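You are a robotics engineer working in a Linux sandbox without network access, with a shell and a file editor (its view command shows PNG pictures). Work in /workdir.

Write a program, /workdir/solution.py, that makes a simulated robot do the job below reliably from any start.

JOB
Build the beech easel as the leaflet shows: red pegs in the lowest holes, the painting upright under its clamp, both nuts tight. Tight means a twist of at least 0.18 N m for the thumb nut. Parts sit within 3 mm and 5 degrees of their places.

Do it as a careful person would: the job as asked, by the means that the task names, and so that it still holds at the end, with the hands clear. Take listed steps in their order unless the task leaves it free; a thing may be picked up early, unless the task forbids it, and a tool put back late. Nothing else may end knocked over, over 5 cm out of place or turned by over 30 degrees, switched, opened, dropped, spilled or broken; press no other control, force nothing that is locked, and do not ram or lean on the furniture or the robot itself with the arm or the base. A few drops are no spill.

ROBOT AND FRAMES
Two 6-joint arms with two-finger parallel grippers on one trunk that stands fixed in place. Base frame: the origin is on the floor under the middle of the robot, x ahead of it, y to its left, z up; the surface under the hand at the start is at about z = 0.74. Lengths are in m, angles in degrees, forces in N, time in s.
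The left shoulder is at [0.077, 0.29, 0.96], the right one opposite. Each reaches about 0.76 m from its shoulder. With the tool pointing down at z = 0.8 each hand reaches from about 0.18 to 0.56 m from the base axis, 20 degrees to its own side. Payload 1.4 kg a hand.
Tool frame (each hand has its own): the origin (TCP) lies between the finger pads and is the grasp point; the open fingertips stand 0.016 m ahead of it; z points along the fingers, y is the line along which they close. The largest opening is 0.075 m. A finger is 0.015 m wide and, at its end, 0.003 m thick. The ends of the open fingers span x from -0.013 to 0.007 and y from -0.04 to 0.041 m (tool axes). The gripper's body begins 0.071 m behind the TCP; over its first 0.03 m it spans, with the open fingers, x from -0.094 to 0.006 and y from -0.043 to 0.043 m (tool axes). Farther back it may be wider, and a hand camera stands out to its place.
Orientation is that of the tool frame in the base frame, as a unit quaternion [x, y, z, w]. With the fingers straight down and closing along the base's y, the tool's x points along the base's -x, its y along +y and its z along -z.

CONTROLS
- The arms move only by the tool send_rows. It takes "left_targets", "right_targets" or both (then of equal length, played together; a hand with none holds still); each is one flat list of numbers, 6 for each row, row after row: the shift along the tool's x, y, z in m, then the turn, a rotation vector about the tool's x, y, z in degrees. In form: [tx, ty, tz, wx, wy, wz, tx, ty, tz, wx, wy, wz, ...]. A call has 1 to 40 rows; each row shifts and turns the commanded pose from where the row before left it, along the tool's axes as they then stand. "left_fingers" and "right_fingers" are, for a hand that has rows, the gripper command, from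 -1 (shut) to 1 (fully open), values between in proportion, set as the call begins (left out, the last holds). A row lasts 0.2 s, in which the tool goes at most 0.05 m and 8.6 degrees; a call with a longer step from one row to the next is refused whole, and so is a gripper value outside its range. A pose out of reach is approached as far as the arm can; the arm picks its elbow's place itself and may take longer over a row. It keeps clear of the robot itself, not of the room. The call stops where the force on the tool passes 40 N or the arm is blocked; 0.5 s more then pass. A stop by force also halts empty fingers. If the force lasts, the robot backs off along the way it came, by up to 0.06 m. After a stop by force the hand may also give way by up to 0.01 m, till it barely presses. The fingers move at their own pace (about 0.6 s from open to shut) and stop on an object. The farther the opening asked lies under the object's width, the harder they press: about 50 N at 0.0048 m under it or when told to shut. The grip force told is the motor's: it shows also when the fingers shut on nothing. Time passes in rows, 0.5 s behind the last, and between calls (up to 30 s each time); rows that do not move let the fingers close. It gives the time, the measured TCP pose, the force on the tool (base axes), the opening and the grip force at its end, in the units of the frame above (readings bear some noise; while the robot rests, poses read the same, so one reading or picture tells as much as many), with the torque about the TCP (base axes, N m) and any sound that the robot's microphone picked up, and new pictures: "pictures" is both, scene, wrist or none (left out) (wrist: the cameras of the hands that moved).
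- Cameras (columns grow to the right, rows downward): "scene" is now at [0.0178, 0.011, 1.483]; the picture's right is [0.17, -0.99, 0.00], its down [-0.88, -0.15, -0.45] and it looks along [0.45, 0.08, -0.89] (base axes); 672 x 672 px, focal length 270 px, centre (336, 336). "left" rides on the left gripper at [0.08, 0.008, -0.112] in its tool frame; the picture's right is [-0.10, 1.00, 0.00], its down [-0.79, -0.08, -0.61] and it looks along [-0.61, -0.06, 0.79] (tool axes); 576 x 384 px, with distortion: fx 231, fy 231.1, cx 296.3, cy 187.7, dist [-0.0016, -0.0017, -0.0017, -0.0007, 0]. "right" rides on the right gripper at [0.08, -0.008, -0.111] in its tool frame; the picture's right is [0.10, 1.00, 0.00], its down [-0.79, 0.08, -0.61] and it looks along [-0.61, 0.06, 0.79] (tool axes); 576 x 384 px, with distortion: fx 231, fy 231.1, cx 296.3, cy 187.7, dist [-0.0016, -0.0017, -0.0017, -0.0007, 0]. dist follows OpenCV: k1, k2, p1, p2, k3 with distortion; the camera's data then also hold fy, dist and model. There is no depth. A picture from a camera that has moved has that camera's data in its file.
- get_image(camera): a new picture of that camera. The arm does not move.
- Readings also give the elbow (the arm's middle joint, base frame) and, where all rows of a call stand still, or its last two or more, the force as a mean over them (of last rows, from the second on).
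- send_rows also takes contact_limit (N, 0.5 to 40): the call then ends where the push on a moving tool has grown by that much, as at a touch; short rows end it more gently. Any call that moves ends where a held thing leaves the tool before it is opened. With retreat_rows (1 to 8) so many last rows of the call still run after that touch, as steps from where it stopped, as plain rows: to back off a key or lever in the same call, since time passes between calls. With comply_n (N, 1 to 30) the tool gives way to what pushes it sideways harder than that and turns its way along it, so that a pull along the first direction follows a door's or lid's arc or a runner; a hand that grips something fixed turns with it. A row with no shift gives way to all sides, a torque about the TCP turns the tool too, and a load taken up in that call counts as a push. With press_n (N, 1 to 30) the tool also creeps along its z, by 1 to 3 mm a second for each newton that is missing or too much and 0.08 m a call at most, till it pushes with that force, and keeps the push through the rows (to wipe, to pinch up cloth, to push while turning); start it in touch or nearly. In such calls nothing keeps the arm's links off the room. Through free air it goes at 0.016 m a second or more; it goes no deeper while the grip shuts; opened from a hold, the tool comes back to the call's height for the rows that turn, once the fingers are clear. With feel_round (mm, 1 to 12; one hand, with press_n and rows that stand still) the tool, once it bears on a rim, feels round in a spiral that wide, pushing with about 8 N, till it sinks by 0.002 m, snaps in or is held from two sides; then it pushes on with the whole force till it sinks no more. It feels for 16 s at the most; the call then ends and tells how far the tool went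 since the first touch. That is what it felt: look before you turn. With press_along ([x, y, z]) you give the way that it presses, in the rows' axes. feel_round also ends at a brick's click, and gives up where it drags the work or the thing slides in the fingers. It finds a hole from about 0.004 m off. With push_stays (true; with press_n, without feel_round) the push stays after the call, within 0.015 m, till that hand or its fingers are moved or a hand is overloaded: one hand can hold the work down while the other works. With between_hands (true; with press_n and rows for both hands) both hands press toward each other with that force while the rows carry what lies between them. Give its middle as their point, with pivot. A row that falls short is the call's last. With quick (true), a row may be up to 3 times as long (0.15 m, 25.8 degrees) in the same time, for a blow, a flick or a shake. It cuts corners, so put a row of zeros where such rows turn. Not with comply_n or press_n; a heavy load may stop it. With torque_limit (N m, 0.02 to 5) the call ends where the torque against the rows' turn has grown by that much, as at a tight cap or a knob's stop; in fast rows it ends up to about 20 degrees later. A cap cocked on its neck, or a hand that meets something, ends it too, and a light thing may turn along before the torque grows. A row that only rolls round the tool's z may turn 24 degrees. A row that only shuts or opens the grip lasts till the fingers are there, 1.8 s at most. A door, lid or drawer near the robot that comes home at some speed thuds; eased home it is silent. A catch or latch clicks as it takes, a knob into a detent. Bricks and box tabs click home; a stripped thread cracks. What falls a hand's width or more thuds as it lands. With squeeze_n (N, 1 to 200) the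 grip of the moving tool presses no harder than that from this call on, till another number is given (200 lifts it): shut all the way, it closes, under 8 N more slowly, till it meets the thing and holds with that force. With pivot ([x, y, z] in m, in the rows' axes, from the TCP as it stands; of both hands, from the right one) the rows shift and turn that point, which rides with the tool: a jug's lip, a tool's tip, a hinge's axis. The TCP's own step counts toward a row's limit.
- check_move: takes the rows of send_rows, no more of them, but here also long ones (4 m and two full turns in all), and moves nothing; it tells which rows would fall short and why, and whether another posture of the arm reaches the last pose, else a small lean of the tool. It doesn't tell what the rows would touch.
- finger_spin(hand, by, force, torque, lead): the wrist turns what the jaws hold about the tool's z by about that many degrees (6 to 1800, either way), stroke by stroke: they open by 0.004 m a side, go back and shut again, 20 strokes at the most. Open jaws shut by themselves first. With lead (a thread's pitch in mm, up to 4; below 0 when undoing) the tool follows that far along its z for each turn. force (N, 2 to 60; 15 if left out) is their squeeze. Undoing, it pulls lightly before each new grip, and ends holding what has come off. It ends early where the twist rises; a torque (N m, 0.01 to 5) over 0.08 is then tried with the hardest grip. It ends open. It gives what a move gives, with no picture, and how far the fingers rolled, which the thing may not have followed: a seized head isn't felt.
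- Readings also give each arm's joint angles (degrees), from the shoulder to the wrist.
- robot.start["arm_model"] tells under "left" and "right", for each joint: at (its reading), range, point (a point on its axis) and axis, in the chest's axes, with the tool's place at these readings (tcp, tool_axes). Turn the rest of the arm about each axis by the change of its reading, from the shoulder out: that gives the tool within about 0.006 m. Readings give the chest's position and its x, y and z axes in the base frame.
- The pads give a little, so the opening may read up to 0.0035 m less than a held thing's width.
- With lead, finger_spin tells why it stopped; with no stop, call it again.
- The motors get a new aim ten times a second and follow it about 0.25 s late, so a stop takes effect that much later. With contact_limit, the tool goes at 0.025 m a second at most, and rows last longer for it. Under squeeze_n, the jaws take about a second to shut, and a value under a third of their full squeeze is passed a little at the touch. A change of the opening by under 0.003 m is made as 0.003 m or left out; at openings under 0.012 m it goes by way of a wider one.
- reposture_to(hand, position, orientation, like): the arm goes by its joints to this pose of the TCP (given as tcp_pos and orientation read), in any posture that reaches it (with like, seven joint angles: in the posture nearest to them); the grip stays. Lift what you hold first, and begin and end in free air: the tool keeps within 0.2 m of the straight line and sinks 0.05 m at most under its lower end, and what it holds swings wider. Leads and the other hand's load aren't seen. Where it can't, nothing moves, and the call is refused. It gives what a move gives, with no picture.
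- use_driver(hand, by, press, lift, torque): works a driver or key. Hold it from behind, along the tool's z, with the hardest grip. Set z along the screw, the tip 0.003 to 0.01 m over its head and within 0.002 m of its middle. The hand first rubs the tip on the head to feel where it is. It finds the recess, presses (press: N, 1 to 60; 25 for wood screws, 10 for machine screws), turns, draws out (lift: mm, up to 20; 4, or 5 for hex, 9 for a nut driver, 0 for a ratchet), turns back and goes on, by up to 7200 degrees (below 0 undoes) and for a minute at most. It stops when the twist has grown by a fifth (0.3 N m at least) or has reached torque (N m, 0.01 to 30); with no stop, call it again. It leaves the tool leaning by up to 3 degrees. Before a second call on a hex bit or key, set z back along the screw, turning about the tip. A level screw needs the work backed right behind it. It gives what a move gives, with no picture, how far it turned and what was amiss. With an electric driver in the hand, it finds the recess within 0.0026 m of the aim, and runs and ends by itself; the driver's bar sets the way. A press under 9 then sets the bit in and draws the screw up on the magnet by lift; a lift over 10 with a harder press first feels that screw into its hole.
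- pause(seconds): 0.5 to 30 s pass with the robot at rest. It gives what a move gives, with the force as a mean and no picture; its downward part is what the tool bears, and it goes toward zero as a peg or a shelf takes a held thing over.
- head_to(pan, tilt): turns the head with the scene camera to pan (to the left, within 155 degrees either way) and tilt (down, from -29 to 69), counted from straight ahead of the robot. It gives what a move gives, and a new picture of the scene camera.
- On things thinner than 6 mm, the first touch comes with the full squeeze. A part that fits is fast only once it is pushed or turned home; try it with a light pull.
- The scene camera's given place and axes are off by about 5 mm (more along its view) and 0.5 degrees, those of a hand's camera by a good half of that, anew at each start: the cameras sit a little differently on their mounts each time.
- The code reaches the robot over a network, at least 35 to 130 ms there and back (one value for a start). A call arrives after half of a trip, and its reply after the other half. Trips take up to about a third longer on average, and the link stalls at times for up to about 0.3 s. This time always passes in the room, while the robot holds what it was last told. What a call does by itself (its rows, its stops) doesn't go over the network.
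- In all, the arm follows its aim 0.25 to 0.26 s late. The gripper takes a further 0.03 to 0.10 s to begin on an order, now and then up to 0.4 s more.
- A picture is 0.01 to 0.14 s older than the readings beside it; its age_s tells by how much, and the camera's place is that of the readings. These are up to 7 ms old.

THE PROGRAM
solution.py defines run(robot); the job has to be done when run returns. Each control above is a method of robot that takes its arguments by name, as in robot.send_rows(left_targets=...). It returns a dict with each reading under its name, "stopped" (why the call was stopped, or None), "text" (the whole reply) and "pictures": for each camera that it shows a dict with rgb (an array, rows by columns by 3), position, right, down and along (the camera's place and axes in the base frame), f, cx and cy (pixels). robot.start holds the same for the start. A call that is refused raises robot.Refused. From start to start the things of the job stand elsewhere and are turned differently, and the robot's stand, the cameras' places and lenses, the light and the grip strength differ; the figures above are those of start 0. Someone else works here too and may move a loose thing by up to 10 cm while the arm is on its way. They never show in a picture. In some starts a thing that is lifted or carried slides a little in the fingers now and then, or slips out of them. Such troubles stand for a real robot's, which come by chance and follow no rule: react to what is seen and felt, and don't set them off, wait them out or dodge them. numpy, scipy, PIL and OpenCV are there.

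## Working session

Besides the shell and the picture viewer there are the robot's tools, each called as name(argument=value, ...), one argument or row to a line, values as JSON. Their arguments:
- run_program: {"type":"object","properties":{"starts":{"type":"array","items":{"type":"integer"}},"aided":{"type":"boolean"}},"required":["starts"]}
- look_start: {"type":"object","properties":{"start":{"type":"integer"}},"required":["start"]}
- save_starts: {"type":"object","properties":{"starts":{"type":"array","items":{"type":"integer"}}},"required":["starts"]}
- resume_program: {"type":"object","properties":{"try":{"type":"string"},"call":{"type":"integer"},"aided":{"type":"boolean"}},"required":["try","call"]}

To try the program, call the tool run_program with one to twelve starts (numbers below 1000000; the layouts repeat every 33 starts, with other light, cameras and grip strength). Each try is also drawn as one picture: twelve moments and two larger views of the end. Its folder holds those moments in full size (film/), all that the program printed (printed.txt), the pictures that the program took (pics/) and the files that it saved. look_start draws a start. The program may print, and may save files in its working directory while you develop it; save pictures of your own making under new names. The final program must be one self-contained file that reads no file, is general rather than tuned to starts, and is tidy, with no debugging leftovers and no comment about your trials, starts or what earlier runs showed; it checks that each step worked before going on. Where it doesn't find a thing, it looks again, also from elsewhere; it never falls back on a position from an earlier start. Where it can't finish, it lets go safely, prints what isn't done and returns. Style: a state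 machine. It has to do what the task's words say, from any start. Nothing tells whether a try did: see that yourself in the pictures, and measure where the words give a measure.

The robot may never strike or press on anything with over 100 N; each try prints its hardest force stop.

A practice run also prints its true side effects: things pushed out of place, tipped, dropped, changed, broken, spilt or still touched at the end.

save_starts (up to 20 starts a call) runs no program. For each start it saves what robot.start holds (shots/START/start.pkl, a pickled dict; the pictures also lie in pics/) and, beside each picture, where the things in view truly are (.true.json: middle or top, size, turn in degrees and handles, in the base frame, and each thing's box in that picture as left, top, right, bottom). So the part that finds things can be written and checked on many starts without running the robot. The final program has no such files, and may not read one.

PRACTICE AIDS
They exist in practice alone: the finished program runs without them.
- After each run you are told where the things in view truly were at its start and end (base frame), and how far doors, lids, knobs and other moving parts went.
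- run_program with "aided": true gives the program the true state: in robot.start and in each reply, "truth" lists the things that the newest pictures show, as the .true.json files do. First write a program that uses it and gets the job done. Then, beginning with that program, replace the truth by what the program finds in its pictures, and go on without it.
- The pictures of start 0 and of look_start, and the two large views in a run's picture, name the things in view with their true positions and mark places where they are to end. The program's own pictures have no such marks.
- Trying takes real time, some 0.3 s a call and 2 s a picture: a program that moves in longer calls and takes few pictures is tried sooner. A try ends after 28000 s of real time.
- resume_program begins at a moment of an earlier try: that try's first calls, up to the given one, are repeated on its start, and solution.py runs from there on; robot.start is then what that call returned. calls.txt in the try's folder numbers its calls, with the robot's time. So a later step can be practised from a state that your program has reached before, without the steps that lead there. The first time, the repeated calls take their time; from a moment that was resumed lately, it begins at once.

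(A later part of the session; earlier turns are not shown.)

View /tmp/a.png

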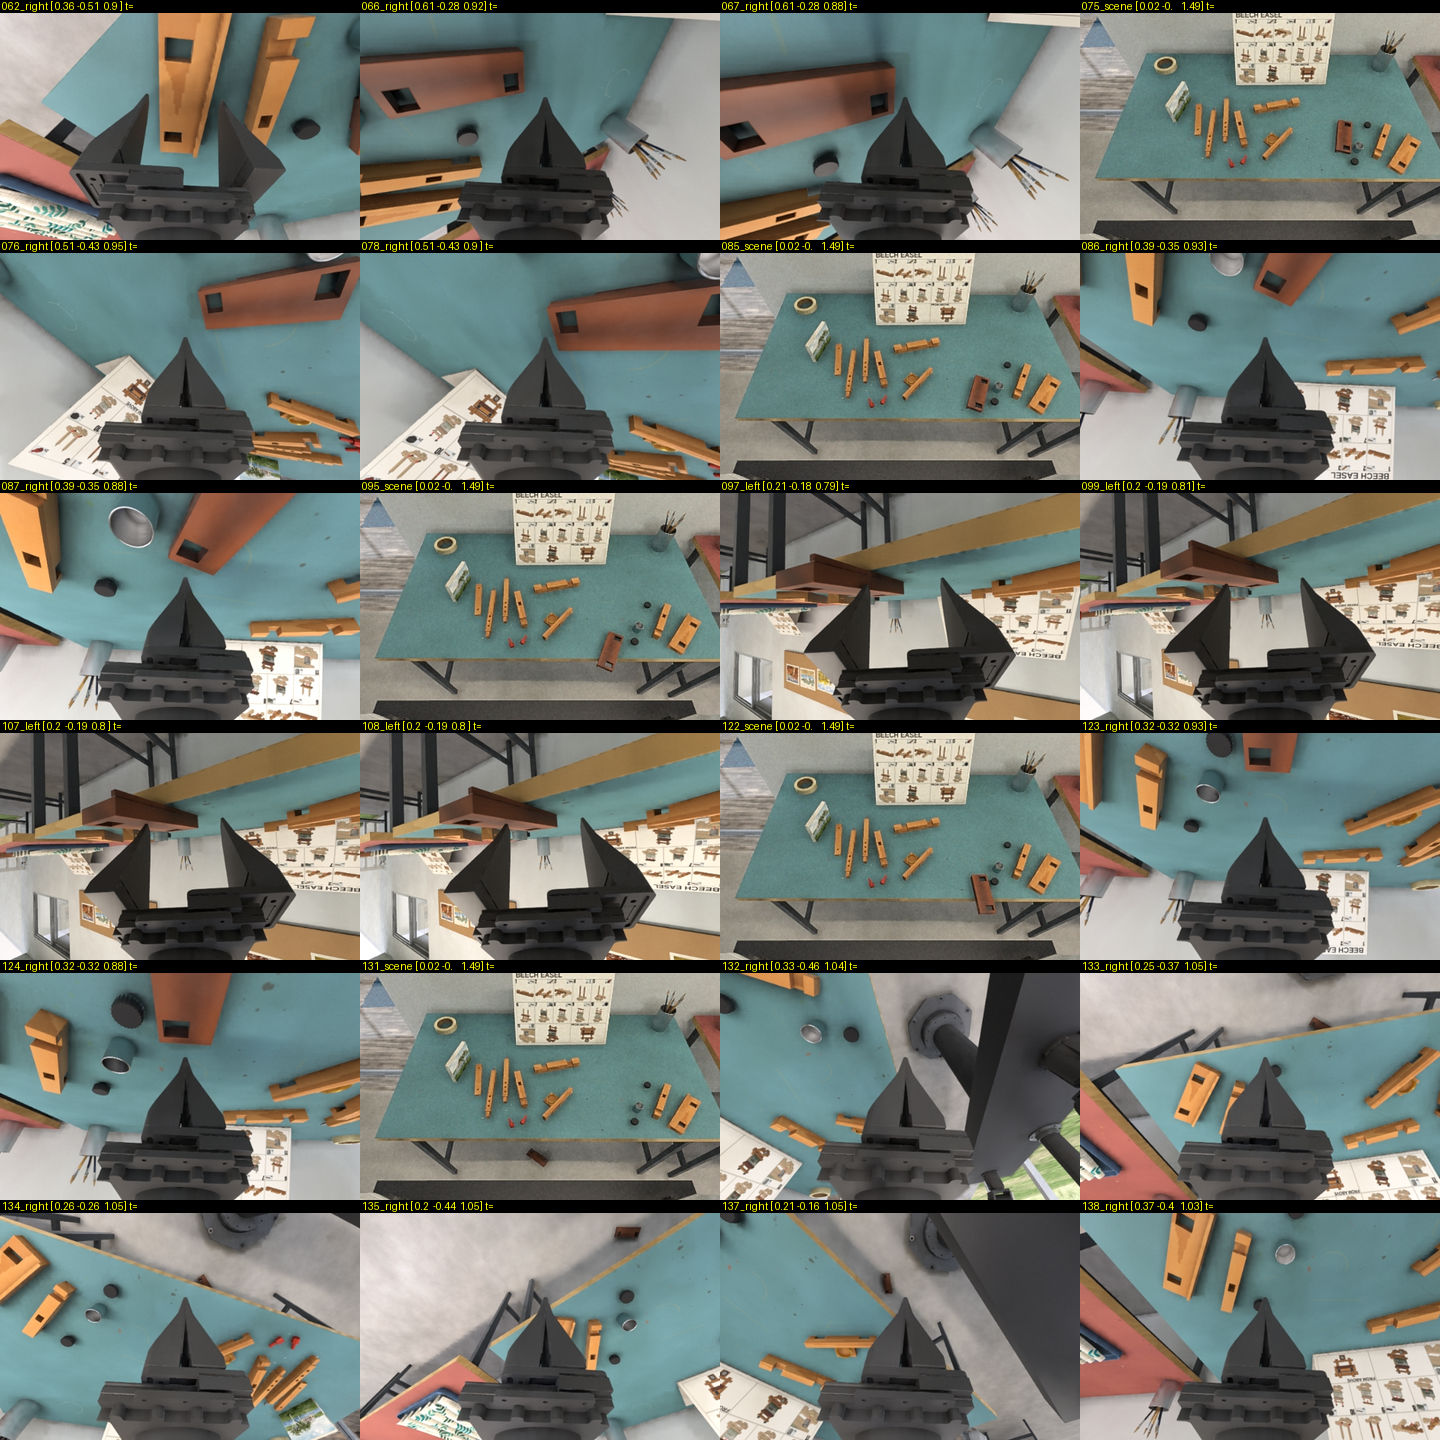

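```bash
cd /workdir/dev; sed -n 132,253p planner.py; sed -n 341,510p planner.py; sed -n 533,560p planner.py
```

```text
    def picks(self, part, hand, obstacles):
        """For each grasp of a loose part: its cost, the opening, and how the part swings."""
        T = part.pose()
        grasps = grasps_of(part.kind.name, upward_axis(T))
        for swings, cost in self.swings(part, grasps):
            ways = self.ways(T @ swings, grasps)
            cost, slack = cost + reach_cost(hand, ways, self.offset(hand)), np.zeros(ways.shape[:2])
            which = np.isfinite(cost)
            if which.any():
                room, slack[which] = self.room(hand, ways[which][:, :2], grasps.width[np.nonzero(which)[1]], obstacles)
                cost[which] += room
            for failed_hand, tool in self.failed:
                distance, angle = gap(ways[:, :, 1], tool)
                cost += 2.0 * ((failed_hand == hand) & (distance < 0.015) & (angle < 12))
            if np.isfinite(cost).any():
                break
        best = cost.argmin(0), np.arange(len(grasps.cost))
        return cost[best], slack[best], swings[best]

    def arm_cost(self, kind, seat, hand, easel, poses):
        """How hard it is for an arm to follow the ways (n, k, 4, 4) of some fittings, and one of the routes."""
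        ways, offset = easel @ poses, self.offset(hand)
        tilted = np.min([reach_cost(hand, easel @ (moves @ poses[:, 2:3]), offset) for moves in tilts_of(kind.name, seat)], 0)
        if kind.name == 'nut':
            tilted = np.minimum(tilted, 3)
        return np.maximum(reach_cost(hand, ways, offset), tilted) + span_cost(hand, ways[..., 2, :, :]) * (kind.entry > 0)

    def fits(self, kind, up, seat, hand, obstacles, count=200):
        """The fittings that an arm can do where the easel is, with their costs."""
        fittings, easel = fittings_of(kind.name, up, seat, hand), self.easel()
        cost = fittings.cost + self.arm_cost(kind, seat, hand, easel, fittings.poses)
        room, order = np.full(len(cost), np.inf), np.argsort(cost)[:np.isfinite(cost).sum()]
        for first in range(0, len(order), count):
            which = order[first:first + count]
            width = grasps_of(kind.name, up).width[fittings.grasp[which]]
            ways = easel @ fittings.poses[which]
            room[which] = self.room(hand, ways, width, obstacles, self.SLACKS[1:])[0] + body_cost(hand, ways[:, 2])
            if np.isfinite(room).any() or first > 200:
                break
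        return fittings, cost + room

    def pokes(self, kind, seat, hand, obstacles):
        """The tool's poses (easel's frame) in which an arm can push a part home where the easel is, with their costs."""
        ways, cost = pokes_of(kind.name, seat, hand)
        cost = cost + reach_cost(hand, self.easel() @ ways, self.offset(hand))
        some = np.argsort(cost)[:min(200, np.isfinite(cost).sum())]
        if not len(some):
            return ways[:1, 1], np.full(1, np.inf)
        room = self.room(hand, self.easel() @ ways[some, :1], np.zeros(len(some)), obstacles, np.zeros(1))[0]
        return ways[some, 1], cost[some] + room + body_cost(hand, self.easel() @ ways[some, 1])

    # -------- where the easel is built

    def choose_site(self):
        """Finds where the easel is best built: every seat within easy reach, few loose parts in the way."""
        x, y, yaw = [a.ravel() for a in np.meshgrid(np.arange(0.25, 0.56, 0.01), np.arange(-0.42, 0.43, 0.02),
                                                    np.arange(0, 360, 10.0))]
        sites = shift(x, y, TABLE_Z) @ rz(yaw) @ shift(y=-POSTS_Y * MM)
        outline = apply(sites, np.vstack([corners(box.ravel()) for box in self.FOOTPRINT]))
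        sites = sites[self.world.table_room(outline).min(1) > 0.018]
        fetch = {(kind, hand): self.fetch_cost(kind, hand) for kind in ORDER for hand in HANDS}
        cost = sum(np.minimum(*[risk(self.rough_fit(kind, seat, hand, sites)) + fetch[kind, hand] for hand in HANDS])
                   for kind in ORDER for seat in range(len(kind.seats)))
        cost += sum(np.minimum(*[risk(self.rough_poke(seat, hand, sites)) for hand in HANDS]) for seat in (0, 1))
        sites, cost = sites[np.argsort(cost)[:1500]], np.sort(cost)[:1500]
        area = Obstacles().add(SAME, self.FOOTPRINT)
        crowding = sum(0.4 * (area.clearance(carried(inv(sites) @ part.pose(), part_balls(part.kind, 0.03))) < self.ELBOW_ROOM)
                       for part in self.world.parts[1:])
        afar = np.maximum(*[norm(apply(sites, Y * POSTS_Y * MM)[:, :2] - SHOULDER[hand][:2]) for hand in HANDS])
        crowding += np.square(np.maximum(afar - 0.64, 0) / 0.08)
        rated = []
        for k in np.argsort(cost + crowding):
            if all(np.dot(gap(sites[k], site), [30, 0.06]) > 1 for _, site in rated):
                self.site = sites[k]
                rated.append(((self.site_cost(fetch) + cost[k]) / 2 + crowding[k], self.site))
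            if np.isfinite([total for total, _ in rated]).sum() > 7 or len(rated) > 60:
                break
        total, site = min(rated, key=lambda rating: rating[0], default=(np.inf, None))
        self.site = site if np.isfinite(total) else None
        return self.site is not None

    def fetch_cost(self, kind, hand):
        """The cost of having the other hand pass on those parts of a kind that lie too far off."""
        far = [self.picks(part, hand, self.obstacles(self.loose()))[0].min() > 3 for part in self.loose(kind)]
        return np.mean(far) * (4.0 if kind is self.world.sill.kind else 0.5)

    def rough_fit(self, kind, seat, hand, sites):
        fittings = fittings_of(kind.name, upward_axis(kind.rest), seat, hand)
        some = best_few(fittings.cost, 60, 5.0)
        ways, cost = fittings.poses[some], fittings.cost[some]
        return self.tabled(hand, sites, ways[:, 2], lambda easel: self.arm_cost(kind, seat, hand, easel, ways) + cost)

    def rough_poke(self, seat, hand, sites):
        ways, cost = pokes_of('peg', seat, hand)
        return self.tabled(hand, sites, ways[:, 1], lambda easel: reach_cost(hand, easel @ ways, self.offset(hand)) + cost)

    @staticmethod
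    def tabled(hand, sites, poses, costs):
        """The least cost of working in one of some poses at many sites, allowing for a little drift.

        The arm's share comes from a table by distance and turn as seen from the shoulder.
        """
        shoulder, distances, turns = SHOULDER[hand] * [1, 1, 0], np.arange(0.16, 0.67, 0.02), np.arange(-180, 181, 10.0)
        grid = at(shoulder) @ shift(distances[:, None], 0, TABLE_Z) @ rz(turns) @ shift(y=-POSTS_Y * MM)
        table = RegularGridInterpolator((distances, turns), np.minimum(costs(grid[:, :, None, None]), 20), 'linear', False, 20)
        posts = apply(sites, Y * POSTS_Y * MM) - shoulder
        turn = (heading(sites[:, :3, 0]) - heading(posts) + 180) % 360 - 180
        ahead, index = np.unique(np.round(shift(y=-sites[:, 1, 3]) @ sites, 6), axis=0, return_inverse=True)
        body = body_cost(hand, (ahead[:, None] @ poses).reshape(-1, 4, 4)).reshape(len(ahead), -1)[index.ravel()]
        here, *drifted = [(table((norm(posts[:, :2]) + out, np.clip(turn + round, -180, 180))) + body).min(1)
                          for out, round in ((0, 0), (-0.016, 0), (0.016, 0), (0, -5), (0, 5))]
        return (here + np.max(drifted, 0)) / 2

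    def site_cost(self, fetch):
        obstacles = self.obstacles_then(ORDER[-1], self.loose())
        total = sum(min(risk(self.pokes(KINDS['peg'], seat, hand, obstacles)[1].min()) for hand in HANDS) for seat in (0, 1))
        for kind in sorted(ORDER, key=lambda kind: kind.name not in ('peg', 'ledge', 'upright')):
            obstacles = self.obstacles_then(kind, self.loose())
            for seat in range(len(kind.seats)) if np.isfinite(total) else ():
                total += min(risk(self.fits(kind, upward_axis(kind.rest), seat, hand, obstacles, 25)[1].min(initial=np.inf))
                             + fetch[kind, hand] for hand in HANDS)
        return total
    def intrudes(self, part):
        """Whether a loose part lies where the easel is to stand, or so near that it could not be taken later."""
        balls = carried(part.pose()[None], part_balls(part.kind))
        if part is self.world.sill or not self.open_seats(KINDS['upright']):
            return False
        if Obstacles().add(self.easel(), self.FOOTPRINT).clearance(balls)[0] < self.ELBOW_ROOM - 0.01:
            return True
        if Obstacles().add(self.easel(), self.FOOTPRINT + [-0.06, 0.06]).clearance(balls)[0] >= FAR:
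            return False
        now, later = self.obstacles([p for p in self.loose() if p is not part]), self.obstacles_then(part.kind, [p for p in self.loose() if p is not part])
        return (all(self.picks(part, hand, later)[0].min() > 4 for hand in HANDS)
                and any(self.picks(part, hand, now)[0].min() < 2.5 for hand in HANDS))

    def ideal(self, part):
        """The least cost of fitting a part if no loose part were in the way, and the room that this takes."""
        kind, up, best = part.kind, upward_axis(part.pose()), (np.inf, None)
        for hand, seat in itertools.product(HANDS, self.open_seats(kind)):
            fittings, cost = self.fits(kind, up, seat, hand, self.obstacles(self.loose()), 25)
            if cost.min(initial=np.inf) < best[0]:
                best = cost.min(), self.swept(hand, self.easel() @ fittings.poses[cost.argmin()])
        return best

    @staticmethod
    def swept(hand, poses):
        return carried(poses, hand_balls(hand, 0.05)).reshape(-1, 4)

    def clear(self, balls, kept):
        """A move that takes some loose part out of the room that the hand needs."""
        blockers = [] if balls is None else self.obstacles(kept).touched(balls[None], 0.008)
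        return cheapest(self.aside(part, balls) for part in blockers if part in self.loose())

    def unblock(self, part):
        """A move that makes a part easier to take: a neighbour is put aside, or it is raked nearer."""
        T, fixed = part.pose(), self.obstacles([other for other in self.loose() if other is not part])
        grasps, moves = grasps_of(part.kind.name, upward_axis(T)), []
        for hand in HANDS:
            cost, _, swings = self.picks(part, hand, fixed)
            blocked = (self.picks(part, hand, self.obstacles())[0] + grasps.cost).min() > (cost + grasps.cost).min() + 1.5
            for k in best_few(cost + grasps.cost, 3) if blocked and not any(moves) else ():
                moves.append(self.clear(self.swept(hand, self.ways(T @ swings[k], grasps[k])), [part]))
        return cheapest(moves) or self.rake(part)

    def direct(self, part):
        """The cheapest move of a part straight into a seat, or None."""
        kind, up, moves = part.kind, upward_axis(part.pose()), []
        for hand in HANDS:
            pick, slack, swings = self.picks(part, hand, self.obstacles())
            for seat in self.open_seats(kind) if np.isfinite(pick).any() else ():
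                fittings, cost = self.fits(kind, up, seat, hand, self.obstacles([part]))
                total = cost + pick[fittings.grasp]
                if np.isfinite(total).any():
                    k = total.argmin()
                    g = fittings.grasp[k]
                    moves.append(Move(total[k], part, hand, grasps_of(kind.name, up)[g], (slack[g], fittings.slack[k]), swings[g],
                                      kind.seats[seat] @ kind.spins[fittings.spin[k]], seat))
        return cheapest(moves)

    def free_places(self, part, up, avoid=None):
        """Poses on the table where a part could be laid with an axis up, and how crowded each is."""
        kind = part.kind
        x, y, yaw = [a.ravel() for a in np.meshgrid(np.arange(0.22, 0.58, 0.025), np.arange(-0.58, 0.59, 0.025),
                                                    np.arange(0, 360, 90.0 if kind.round and abs(up[2]) == 1 else 20.0))]
        places = shift(x, y) @ rz(yaw) @ resting(kind, up)
        places = places[self.world.table_room(apply(places, corners(np.c_[kind.shape.lo, kind.shape.hi].ravel()))).min(1) > 0.015]
        balls = carried(places, part_balls(kind, 0.025))
        room = self.obstacles([part]).clearance(balls)
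        if part is not self.world.sill:
            room = np.minimum(room, Obstacles().add(self.easel(), self.FOOTPRINT).clearance(balls) - self.ELBOW_ROOM + 0.012)
        keep = room > 0.016
        if avoid is not None:
            low = avoid[avoid[:, 2] < TABLE_Z + kind.shape.hi[2] + 0.04]
            low = np.vstack([low[::len(low) // 150 + 1], avoid[:1]])
            keep[keep] = Obstacles().add_part(kind, SAME).clearance(carried(inv(places[keep]), low)) > 0.02
        return places[keep], np.square(np.maximum(0.038 - room[keep], 0) / 0.016)

    def put_down(self, move):
        """A free place on the table for a held part, away from those that did not work, or None."""
        part, hand = move.part, move.hand
        places, crowding = self.free_places(part, upward_axis(move.origin))
        ways = self.ways(places, move.grasp)
        cost = reach_cost(hand, ways, self.offset(hand)) + crowding + 5 * norm(places[:, :3, 3] - move.origin[:3, 3])
        cost += sum(5.0 * (norm(places[:, :3, 3] - T[:3, 3]) < 0.06) for T in move.shunned)
        some = np.argsort(cost)[:min(150, np.isfinite(cost).sum())]
        if len(some):
            cost = cost[some] + self.room(hand, ways[some], np.full(len(some), move.grasp.width), self.obstacles(), self.SLACKS[1:2])[0]
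            return places[some[cost.argmin()]] if np.isfinite(cost).any() else None

    def onward(self, part, places, obstacles):
        """For places on the table and each hand: some ways to take the part from there to a seat, costed by reach."""
        kind, up = part.kind, upward_axis(part.pose())
        grasps, options = grasps_of(kind.name, up), []
        spins = kind.spins[::3] if kind.round else SAME[None]
        for hand in HANDS:
            by_grasp = np.full(len(grasps.cost), np.inf)
            for seat in self.open_seats(kind):
                fittings, cost = self.fits(kind, up, seat, hand, obstacles, 80)
                np.minimum.at(by_grasp, fittings.grasp, cost)
            some = best_few(by_grasp, 12)
            if len(some):
                ways = self.ways((places[:, None] @ spins)[:, :, None], grasps[some]).reshape(len(places), -1, 3, 4, 4)
                cost = reach_cost(hand, ways, self.offset(hand)) + np.tile(by_grasp[some], len(spins))
                options.append((hand, ways, np.tile(grasps.width[some], len(spins)), cost))
        return options

    def aside(self, part, avoid=None):
        """A move to a free place on the table, costed together with the best move from there into a seat."""
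        kind, T = part.kind, part.pose()
        if part.moves >= 5:
            return None
        grasps, (places, crowding) = grasps_of(kind.name, upward_axis(T)), self.free_places(part, upward_axis(T), avoid)
        others, later, lay = self.obstacles([part]), self.obstacles_then(kind, [part]), []
        for hand in HANDS:
            pick, slack, swings = self.picks(part, hand, self.obstacles())
            some = best_few(pick + grasps.cost, 14)
            if len(some) and len(places):
                cost = reach_cost(hand, self.ways(places[:, None], grasps[some]), self.offset(hand)) + pick[some] + grasps.cost[some]
                lay.append((hand, grasps[some], slack[some], swings[some], 0.3 * cost))
        there = np.min([cost.min(1) for *_, cost in lay] + [np.full(len(places), np.inf)], 0)
        keep = np.nonzero(np.isfinite(there))[0]
        if not len(keep):
            return None
        places, there = places[keep], there[keep]
        toll = self.DETOUR * (1 + part.moves) + crowding[keep] + norm(places[:, :3, 3] - T[:3, 3])
        onward = self.onward(part, places, later)
        halfway = self.DEAD_END + 30 * norm(places[:, :2, 3] - [0.38, self.easel()[1, 3] / 2])
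        hope = toll + there + np.min([cost.min(1) for *_, cost in onward] + [halfway], 0)
        best = None
        for n, i in enumerate(np.argsort(hope)[:300]):
            if best and (best.cost < hope[i] + 0.5 or n > 40 and best.cost < self.DEAD_END):
                break
            then = halfway[i]
            for hand, ways, width, cost in onward:
                which = np.isfinite(cost[i])
                if which.any():
                    then = min(then, (cost[i, which] + self.room(hand, ways[i, which], width[which], later)[0]).min())
            for hand, chosen, slack, swings, cost in lay:
                which = np.nonzero(np.isfinite(cost[keep[i]]))[0]
                if len(which) and toll[i] + there[i] + then < (best.cost if best else np.inf):
                    room, release = self.room(hand, self.ways(places[i], chosen[which]), chosen.width[which], others, self.SLACKS[1:])
                    total = toll[i] + cost[keep[i], which] + room + then
                    k, g = total.argmin(), which[total.argmin()]
                    if np.isfinite(total[k]):
                        best = cheapest([best, Move(total[k], part, hand, chosen[g], (slack[g], release[k]), swings[g], places[i])])
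        return best

    def tip(self, part):
        """A move that gives an overturned part a quarter turn toward its usual way up, or None."""
        kind, T, moves = part.kind, part.pose(), []
        up, usual = np.array(upward_axis(T)), np.array(upward_axis(kind.rest))
        grasps, others = grasps_of(kind.name, tuple(up)), self.obstacles([part])
        goals = [usual] if up @ usual == 0 else [np.array(way) for way in ways_up(kind) if up @ way == 0]
        picks = {hand: self.picks(part, hand, self.obstacles()) for hand in HANDS}
        for goal, tilt in itertools.product(goals, (0, 10, 20) if kind.round else (0, 28)):
            places, crowding = self.free_places(part, unit(goal + up * math.tan(math.radians(tilt))))
            toll = crowding + norm(places[:, :3, 3] - T[:3, 3]) + 4 * norm(places[:, :2, 3] - [0.38, T[1, 3] / 2])
            for (hand, (pick, slack, swings)), height in itertools.product(picks.items(), (0.002, 0.007, 0.012, 0.018)):
                some = np.nonzero(np.isfinite(pick))[0]
                if len(some) and len(places) and part.moves < 8:
                    room = hand_room(hand, shift(z=height) @ places[0] @ grasps.poses[some], grasps.width[some], Obstacles())[0]
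                    first = room_cost(room) + pick[some] + 0.3 * grasps.cost[some] + height / 0.004 + tilt / 30
                    some, first = some[best_few(first, 10)], first[best_few(first, 10)]
                    ways = self.ways(shift(z=height) @ places[:, None], grasps[some])
                    cost = reach_cost(hand, ways, self.offset(hand)) + first + toll[:, None]
                    i, k = np.unravel_index(np.argsort(cost, None)[:min(40, np.isfinite(cost).sum())], cost.shape)
                    if len(i):
                        cost = cost[i, k] + self.room(hand, ways[i, k], grasps.width[some[k]], others, self.SLACKS[2:])[0]
                        place, g = shift(z=height) @ places[i[cost.argmin()]], some[k[cost.argmin()]]
                        move = Move(cost.min(), part, hand, grasps[g], (slack[g], self.SLACKS[2]), swings[g], place, tipped=True)
                        moves += [move] * int(cost.min() < np.inf)
        return cheapest(moves)

    def rake(self, part):
        """A move that lays the shut fingers over a lying part and draws it nearer, or None."""
        T, shape, moves = part.pose(), part.kind.shape, []
        flat = at(part.middle() * [1, 1, 0]) @ rz(heading(T[:3, int(abs(T[2, 0]) > 0.7)]))
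        others, balls = self.obstacles([part]), part_balls(part.kind, 0.02)
        pitch, roll = [a.ravel() for a in np.meshgrid((20, 30, 38, 45, 50), (0, -60, 60, -90, 90))]
        for hand, axes, pull in itertools.product(HANDS, flat @ rz(np.arange(0, 360, 90)), (0.05, 0.09)):
            away, back = flat[:2, 3] - SHOULDER[hand][:2], at(-pull * axes[:3, 0])
            far, half, top = apply(inv(axes) @ T, corners(np.c_[shape.lo, shape.hi].ravel())).max(0)
            gain = norm(away) - norm(away + back[:2, 3])
            if gain < 0.4 * pull or top > TABLE_Z + 0.04 or part.moves >= 5:
                continue
            blocked = others.clearance(carried(line(T, back @ T, 0.01), balls)).min() < 0.003
            for reach, toll in ((far + 0.014, 0), (far + 0.006, 1), (0.0, 3))[:3 if far > 0.02 else 2]:
                tip = at(apply(axes, (reach, 0, top + 0.004))) @ rz(heading(away))
                tools = tip @ ry(-pitch) @ DOWN @ rz(roll) @ shift(z=-0.016)
                ways = np.stack([tools @ shift(z=-0.02), shift(z=-0.008) @ tools, back @ tools], 1)
                cost = 0.3 * reach_cost(hand, ways, self.offset(hand)) + pitch / 25 + toll + 5 * blocked - 40 * gain + 0.05 / half
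                which = np.nonzero(np.isfinite(cost))[0]
                if len(which):
                    cost = cost[which] + self.room(hand, ways[which], np.zeros(len(which)), others, np.zeros(1))[0]
                    grasp = Grasps(inv(T) @ tools[which[cost.argmin()]], 0.0, 0.008, 0.0)
                    moves += [Move(cost.min(), part, hand, grasp, (0, 0), SAME, back @ T, raked=True)] * int(cost.min() < np.inf)
        return cheapest(moves)
```

```bash
cd /workdir/dev; cat grasps.py; sed -n '/^def reach_cost/,/^class Space/p' space.py; cat fake.py | head -3; cat harness.py | sed -n 1,60p
```

```text
# ---------------------------------------------------------------- grasps

@dataclass
class Grasps:
    """Tool poses in a part's frame, with the width gripped, the fingers' overlap and a cost."""
    poses: np.ndarray
    width: np.ndarray
    overlap: np.ndarray
    cost: np.ndarray

    def __getitem__(self, which):
        return Grasps(self.poses[which], self.width[which], self.overlap[which], self.cost[which])


@functools.cache
def grasps_of(name, up):
    """The ways to take a part from above when its axis `up` (a tuple) points up."""
    kind, up = KINDS[name], np.array(up, float)
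    upward = int(np.abs(up).argmax())
    pitch = np.r_[-55:56:5.0]
    rows = []
    for box, across, flip in itertools.product(np.array(kind.grips, float).reshape(-1, 3, 2) * MM, range(3), (1, -1)):
        width, along = np.ptp(box[across]), 3 - upward - across
        if across == upward or width > 0.06 or kind.round and (across or flip < 0 and upward == 2):
            continue
        bottom, top = np.sort(box[upward] * up[upward])
        tip = max(bottom + 0.003, top - 0.023)
        y = np.eye(3)[across] * flip
        level = at(np.zeros(3), np.c_[np.cross(y, -up), y, -up])
        inset = max(np.ptp(box[along]) / 2 - 0.008, 0)
        for offset in np.linspace(-inset, inset, 2 * int(inset / 0.009 + 0.5) + 1):
            point = box.mean(1) + np.eye(3)[along] * offset
            point[upward] = 0
            height = tip + 0.007 * np.cos(np.radians(pitch)) + 0.006 * np.abs(np.sin(np.radians(pitch)))
            poses = at(point + up * height[:, None]) @ level @ ry(pitch) @ shift(z=-0.009)
            cost = (np.square((point[along] - kind.spot[along]) / 0.045) + np.square(pitch / 35)
                    + 1.5 * (level[:3, 0] @ kind.view < -0.5) + 1.5 * (top - tip < 0.0091 < kind.shape.hi[2] - 0.006))
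            overlap = ((kind.bulk * up[:, None]).max() - tip) / np.cos(np.radians(pitch))
            rows.append((poses, np.full(len(pitch), width), overlap, cost))
    if not rows:
        raise Trouble(f'the {name} cannot be taken as it lies')
    grasps = Grasps(*[np.concatenate(column) for column in zip(*rows)])
    lying = resting(kind, tuple(up))
    room, _ = hand_room('left', lying @ grasps.poses, grasps.width, Obstacles().add_part(kind, lying))
    return grasps[np.isfinite(room_cost(room))]


def hand_room(hand, poses, width, obstacles, table_z=TABLE_Z, slack=(0.014, 0.009)):
    """The room that the opened hand has at some poses, and by how much it is best opened there."""
    room = np.zeros((len(slack), len(poses)))
    for w, (k, extra) in itertools.product(np.unique(width), enumerate(slack)):
        balls = hand_balls(hand, min(w + extra, FULL_OPENING))
        for some in np.array_split(np.nonzero(width == w)[0], len(poses) // 200 + 1):
            if len(some):
                placed = carried(poses[some], balls)
                room[k, some] = np.minimum(obstacles.clearance(placed), over_table(placed, table_z) * 2)
    return room.max(0), np.array(slack)[room.argmax(0)]


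def room_cost(room):
    return np.where(room > 0.0028, np.square(np.maximum(0.007 - room, 0) / 0.003), np.inf)


def reach_cost(hand, poses, offset):
    """Poses (..., n, 4, 4) that an arm is to pass through: what it costs that they are near its limits."""
    q = ik(hand, poses)
    margin = joint_margin(q - offset).min(-1)
    smooth = np.nan_to_num(np.abs(np.diff(q, axis=-2)).max((-1, -2), initial=0), nan=99) < 50
    stretch = np.square(np.maximum(62 - q[..., 2].min(-1), 0) / 18)
    return np.where((margin > 3) & smooth, np.square(np.maximum(12 - margin, 0) / 7) + stretch, np.inf)


def span_cost(hand, poses):
    """The cost of fitting a part far from the shoulder, where the arm moves more coarsely."""
    return np.square(np.maximum(norm(poses[..., :2, 3] - SHOULDER[hand][:2]) - 0.3, 0) / 0.12)


def body_cost(hand, poses):
    """The cost of working close to the robot's own body."""
    return np.square(np.maximum(0.035 - ROBOT.clearance(carried(poses, HULL_BALLS[hand])), 0) / 0.01)


def seats_before(kind, seat):
    """The parts that may be on the easel when this one goes on, with their seats."""
    return [(other, T) for other in ORDER[:ORDER.index(kind) + 1] for k, T in enumerate(other.seats)
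            if other is not kind or k != seat]


@dataclass
class Fittings:
    """Ways to put a part in its seat: grasp, spin, the tool's poses on the way (easel's frame), cost, opening."""
    grasp: np.ndarray
    spin: np.ndarray
    poses: np.ndarray
    cost: np.ndarray
    slack: np.ndarray


@functools.cache
def fittings_of(name, up, seat, hand):
    kind, grasps = KINDS[name], grasps_of(name, up)
    spin, grasp = [a.ravel() for a in np.indices((len(kind.spins), len(grasps.cost)))]
    seated = kind.seats[seat] @ kind.spins[spin] @ grasps.poses[grasp]
    obstacles, with_part = Obstacles(), Obstacles().add_part(kind, kind.seats[seat])
    for other, T in seats_before(kind, seat):
        obstacles.add_part(other, T)
    with_part.boxes += obstacles.boxes
    room, slack = hand_room(hand, seated, grasps.width[grasp], with_part, 0.0)
    keep = np.isfinite(room_cost(room)) & ((seated[:, 2, 2] < -0.75) | (name != 'nut'))
    spin, grasp, seated, room, slack = spin[keep], grasp[keep], seated[keep], room[keep], slack[keep]
    way = [at(-kind.way_in * back) @ seated for back in steps(0, kind.entry + HOVER, 0.015)]
    out = seated @ shift(z=-grasps.overlap[grasp] - 0.006)
    tilted = [tilts_of(name, seat)[0][0] @ seated] if name == 'peg' else []
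    for poses in way[1:] + [out] + tilted:
        room = np.minimum(room, hand_room(hand, poses, grasps.width[grasp], obstacles, 0.0, (0.012,))[0] + 0.001)
    cost = room_cost(room) + grasps.cost[grasp] * (3 if name == 'nut' else 1)
    keep = np.isfinite(cost)
    last = [about(kind.seats[seat][:3, 3], rz(-turn)) @ seated for turn in (30, 60, 90)] if name == 'nut' else [out]
    poses = np.stack([way[-1], way[len(way) // 2], seated] + last, 1)
    return Fittings(grasp[keep], spin[keep], poses[keep], cost[keep], slack[keep])


def fingertips(way, azimuths, pitches, rolls):
    """Turns of the shut hand about the origin, placed so that its fingertips touch there when it moves along a way."""
    azimuth, pitch, roll = [a.ravel() for a in np.meshgrid(azimuths, pitches, rolls)]
    tools = rz(90 + azimuth) @ ry(pitch - 90) @ DOWN @ rz(roll)
    tips = apply(tools, corners((FINGER_BACK[0], FINGER_FRONT, -FINGER_OUTSIDE[0], FINGER_OUTSIDE[0], FINGER_Z[0], FINGER_Z[0])))
    ahead = (tips @ way)[..., None]
    touch = (tips * np.exp(ahead)).sum(1) / np.exp(ahead).sum(1)
    return at(-(touch + (ahead.max(1) - (touch @ way)[:, None]) * way) * MM) @ tools, azimuth


@functools.cache
def pokes_of(name, seat, hand):
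    """Ways (easel's frame) that bring the shut fingertips from the front to a seated part, and their costs."""
    poked, obstacles = KINDS[name], Obstacles()
    for kind in ORDER:
        for T in np.delete(kind.seats, [seat] * (kind is poked), 0):
            obstacles.add_part(kind, T)
    tools, azimuth = fingertips(np.array([0, 1.0, 0]), np.r_[-50:51:10.0], np.r_[10:41:5.0], np.r_[0:360:15.0])
    home = at(apply(poked.seats[seat], poked.front * MM)) @ tools
    room = np.minimum(*[hand_room(hand, shift(y=y) @ home, np.zeros(len(home)), obstacles, 0.0, (0.0,))[0] for y in (-0.015, 0)])
    steep = np.degrees(np.arcsin(unit(apply(tools, (0.08, 0, -0.112)))[:, 2]))
    cost = np.square(np.maximum(0.005 - room, 0) / 0.002) + np.square(np.maximum(steep - 40, 0) / 10) + np.square(azimuth / 60)
    return np.stack([shift(y=-0.025) @ home, home], 1)[room > 0.0015], cost[room > 0.0015]
"""A kinematic stand-in for the robot: only for catching Python errors in new states."""
from view import *
class Fake:

import pickle,copyreg,os,time,zlib,traceback,base64,io
np.set_printoptions(precision=2,suppress=True,linewidth=200)
def _kind(n): return KINDS[n]
class _P(pickle.Pickler):
    def persistent_id(s,o):
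        if isinstance(o,Kind): return ('k',o.name)
        if isinstance(o,Proxy): return ('r',)
        if isinstance(o,dict) and 'pictures' in o: return ('n',None)
        if isinstance(o,type) and globals().get(o.__name__) is o: return ('c',o.__name__)
        if type(o).__name__=='method': return ('m',o.__name__)
    def reducer_override(s,o):
        t=type(o)
        if globals().get(t.__name__) is t and not isinstance(o,type) and t.__module__==Kind.__module__ and hasattr(o,'__dict__'):
            return object.__new__,(t,),o.__dict__
        return NotImplemented
class _U(pickle.Unpickler):
    robot=None
    def persistent_load(s,p):
        return KINDS[p[1]] if p[0]=='k' else s.robot if p[0]=='r' else globals().get(p[1],Dev) if p[0]=='c' else p[1]
def freeze(b):
    f=io.BytesIO(); _P(f).dump(b); return zlib.compress(f.getvalue(),1)
def thaw(data,robot=None):
    u=_U(io.BytesIO(zlib.decompress(data))); u.robot=robot; b=u.load()
    if isinstance(getattr(b,'state',None),str): b.state=getattr(b,b.state,b.state)
    return b
def pack(p):
    p=dict(p); p['rgb']=cv2.imencode('.png',np.ascontiguousarray(p['rgb'][:,:,:3]))[1]; return p
def unpack(p):
    p=dict(p); p['rgb']=cv2.imdecode(p['rgb'],1); return p
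WALL={}
class Proxy:
    def __init__(s,robot,n=0): s.r,s.n,s.start,s.Refused,s.log,s.last,s.truth=robot,n,robot.start,robot.Refused,[],robot.start,robot.start.get('truth')
    def __getattr__(s,name):
        def f(**kw):
            s.n+=1; t0=time.time()
            try: r=getattr(s.r,name)(**kw); k='pic' if r.get('pictures') else 'call'; WALL[k]=WALL.get(k,0)+time.time()-t0
            except s.Refused as e:
                print('  REFUSED',name,e); raise
            if 'time_s' in r and 'left_wrist_force' in r: s.last=r
            if r.get('truth'): s.truth=r['truth']
            s.log.append((s.n,name,kw,{k:v for k,v in r.items() if k!='pictures'}))
            x=extra(r)
            if x: print('  #%d'%s.n,x)
            return r
        return f
def extra(r):
    return ' | '.join(l for l in r['text'].split('\n') if l and not l.startswith(('stops so far','time_s','left_','right_','left joints','right joints','chest','head pan','picture','truth','taken')))[:600]
def vec(t): return '%s mm %s deg'%((t[:3]*1000).round(1),np.degrees(t[3:]).round(1))
def truth_errors(w,truth):
    out=[]
    for p in w.parts:
        c=[t for t in truth if NAME.get(t['name'])==p.kind.name]
        if p.found and c:
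            t=min(c,key=lambda t:norm(p.middle()-t['centre'])); d=(p.middle()-t['centre'])*1000
            out.append((p,d,t))
    return out
def rel_err(w,p,truth):
    E={q:t for q,d,t in truth_errors(w,truth)}
    if p not in E or w.sill not in E: return None
```

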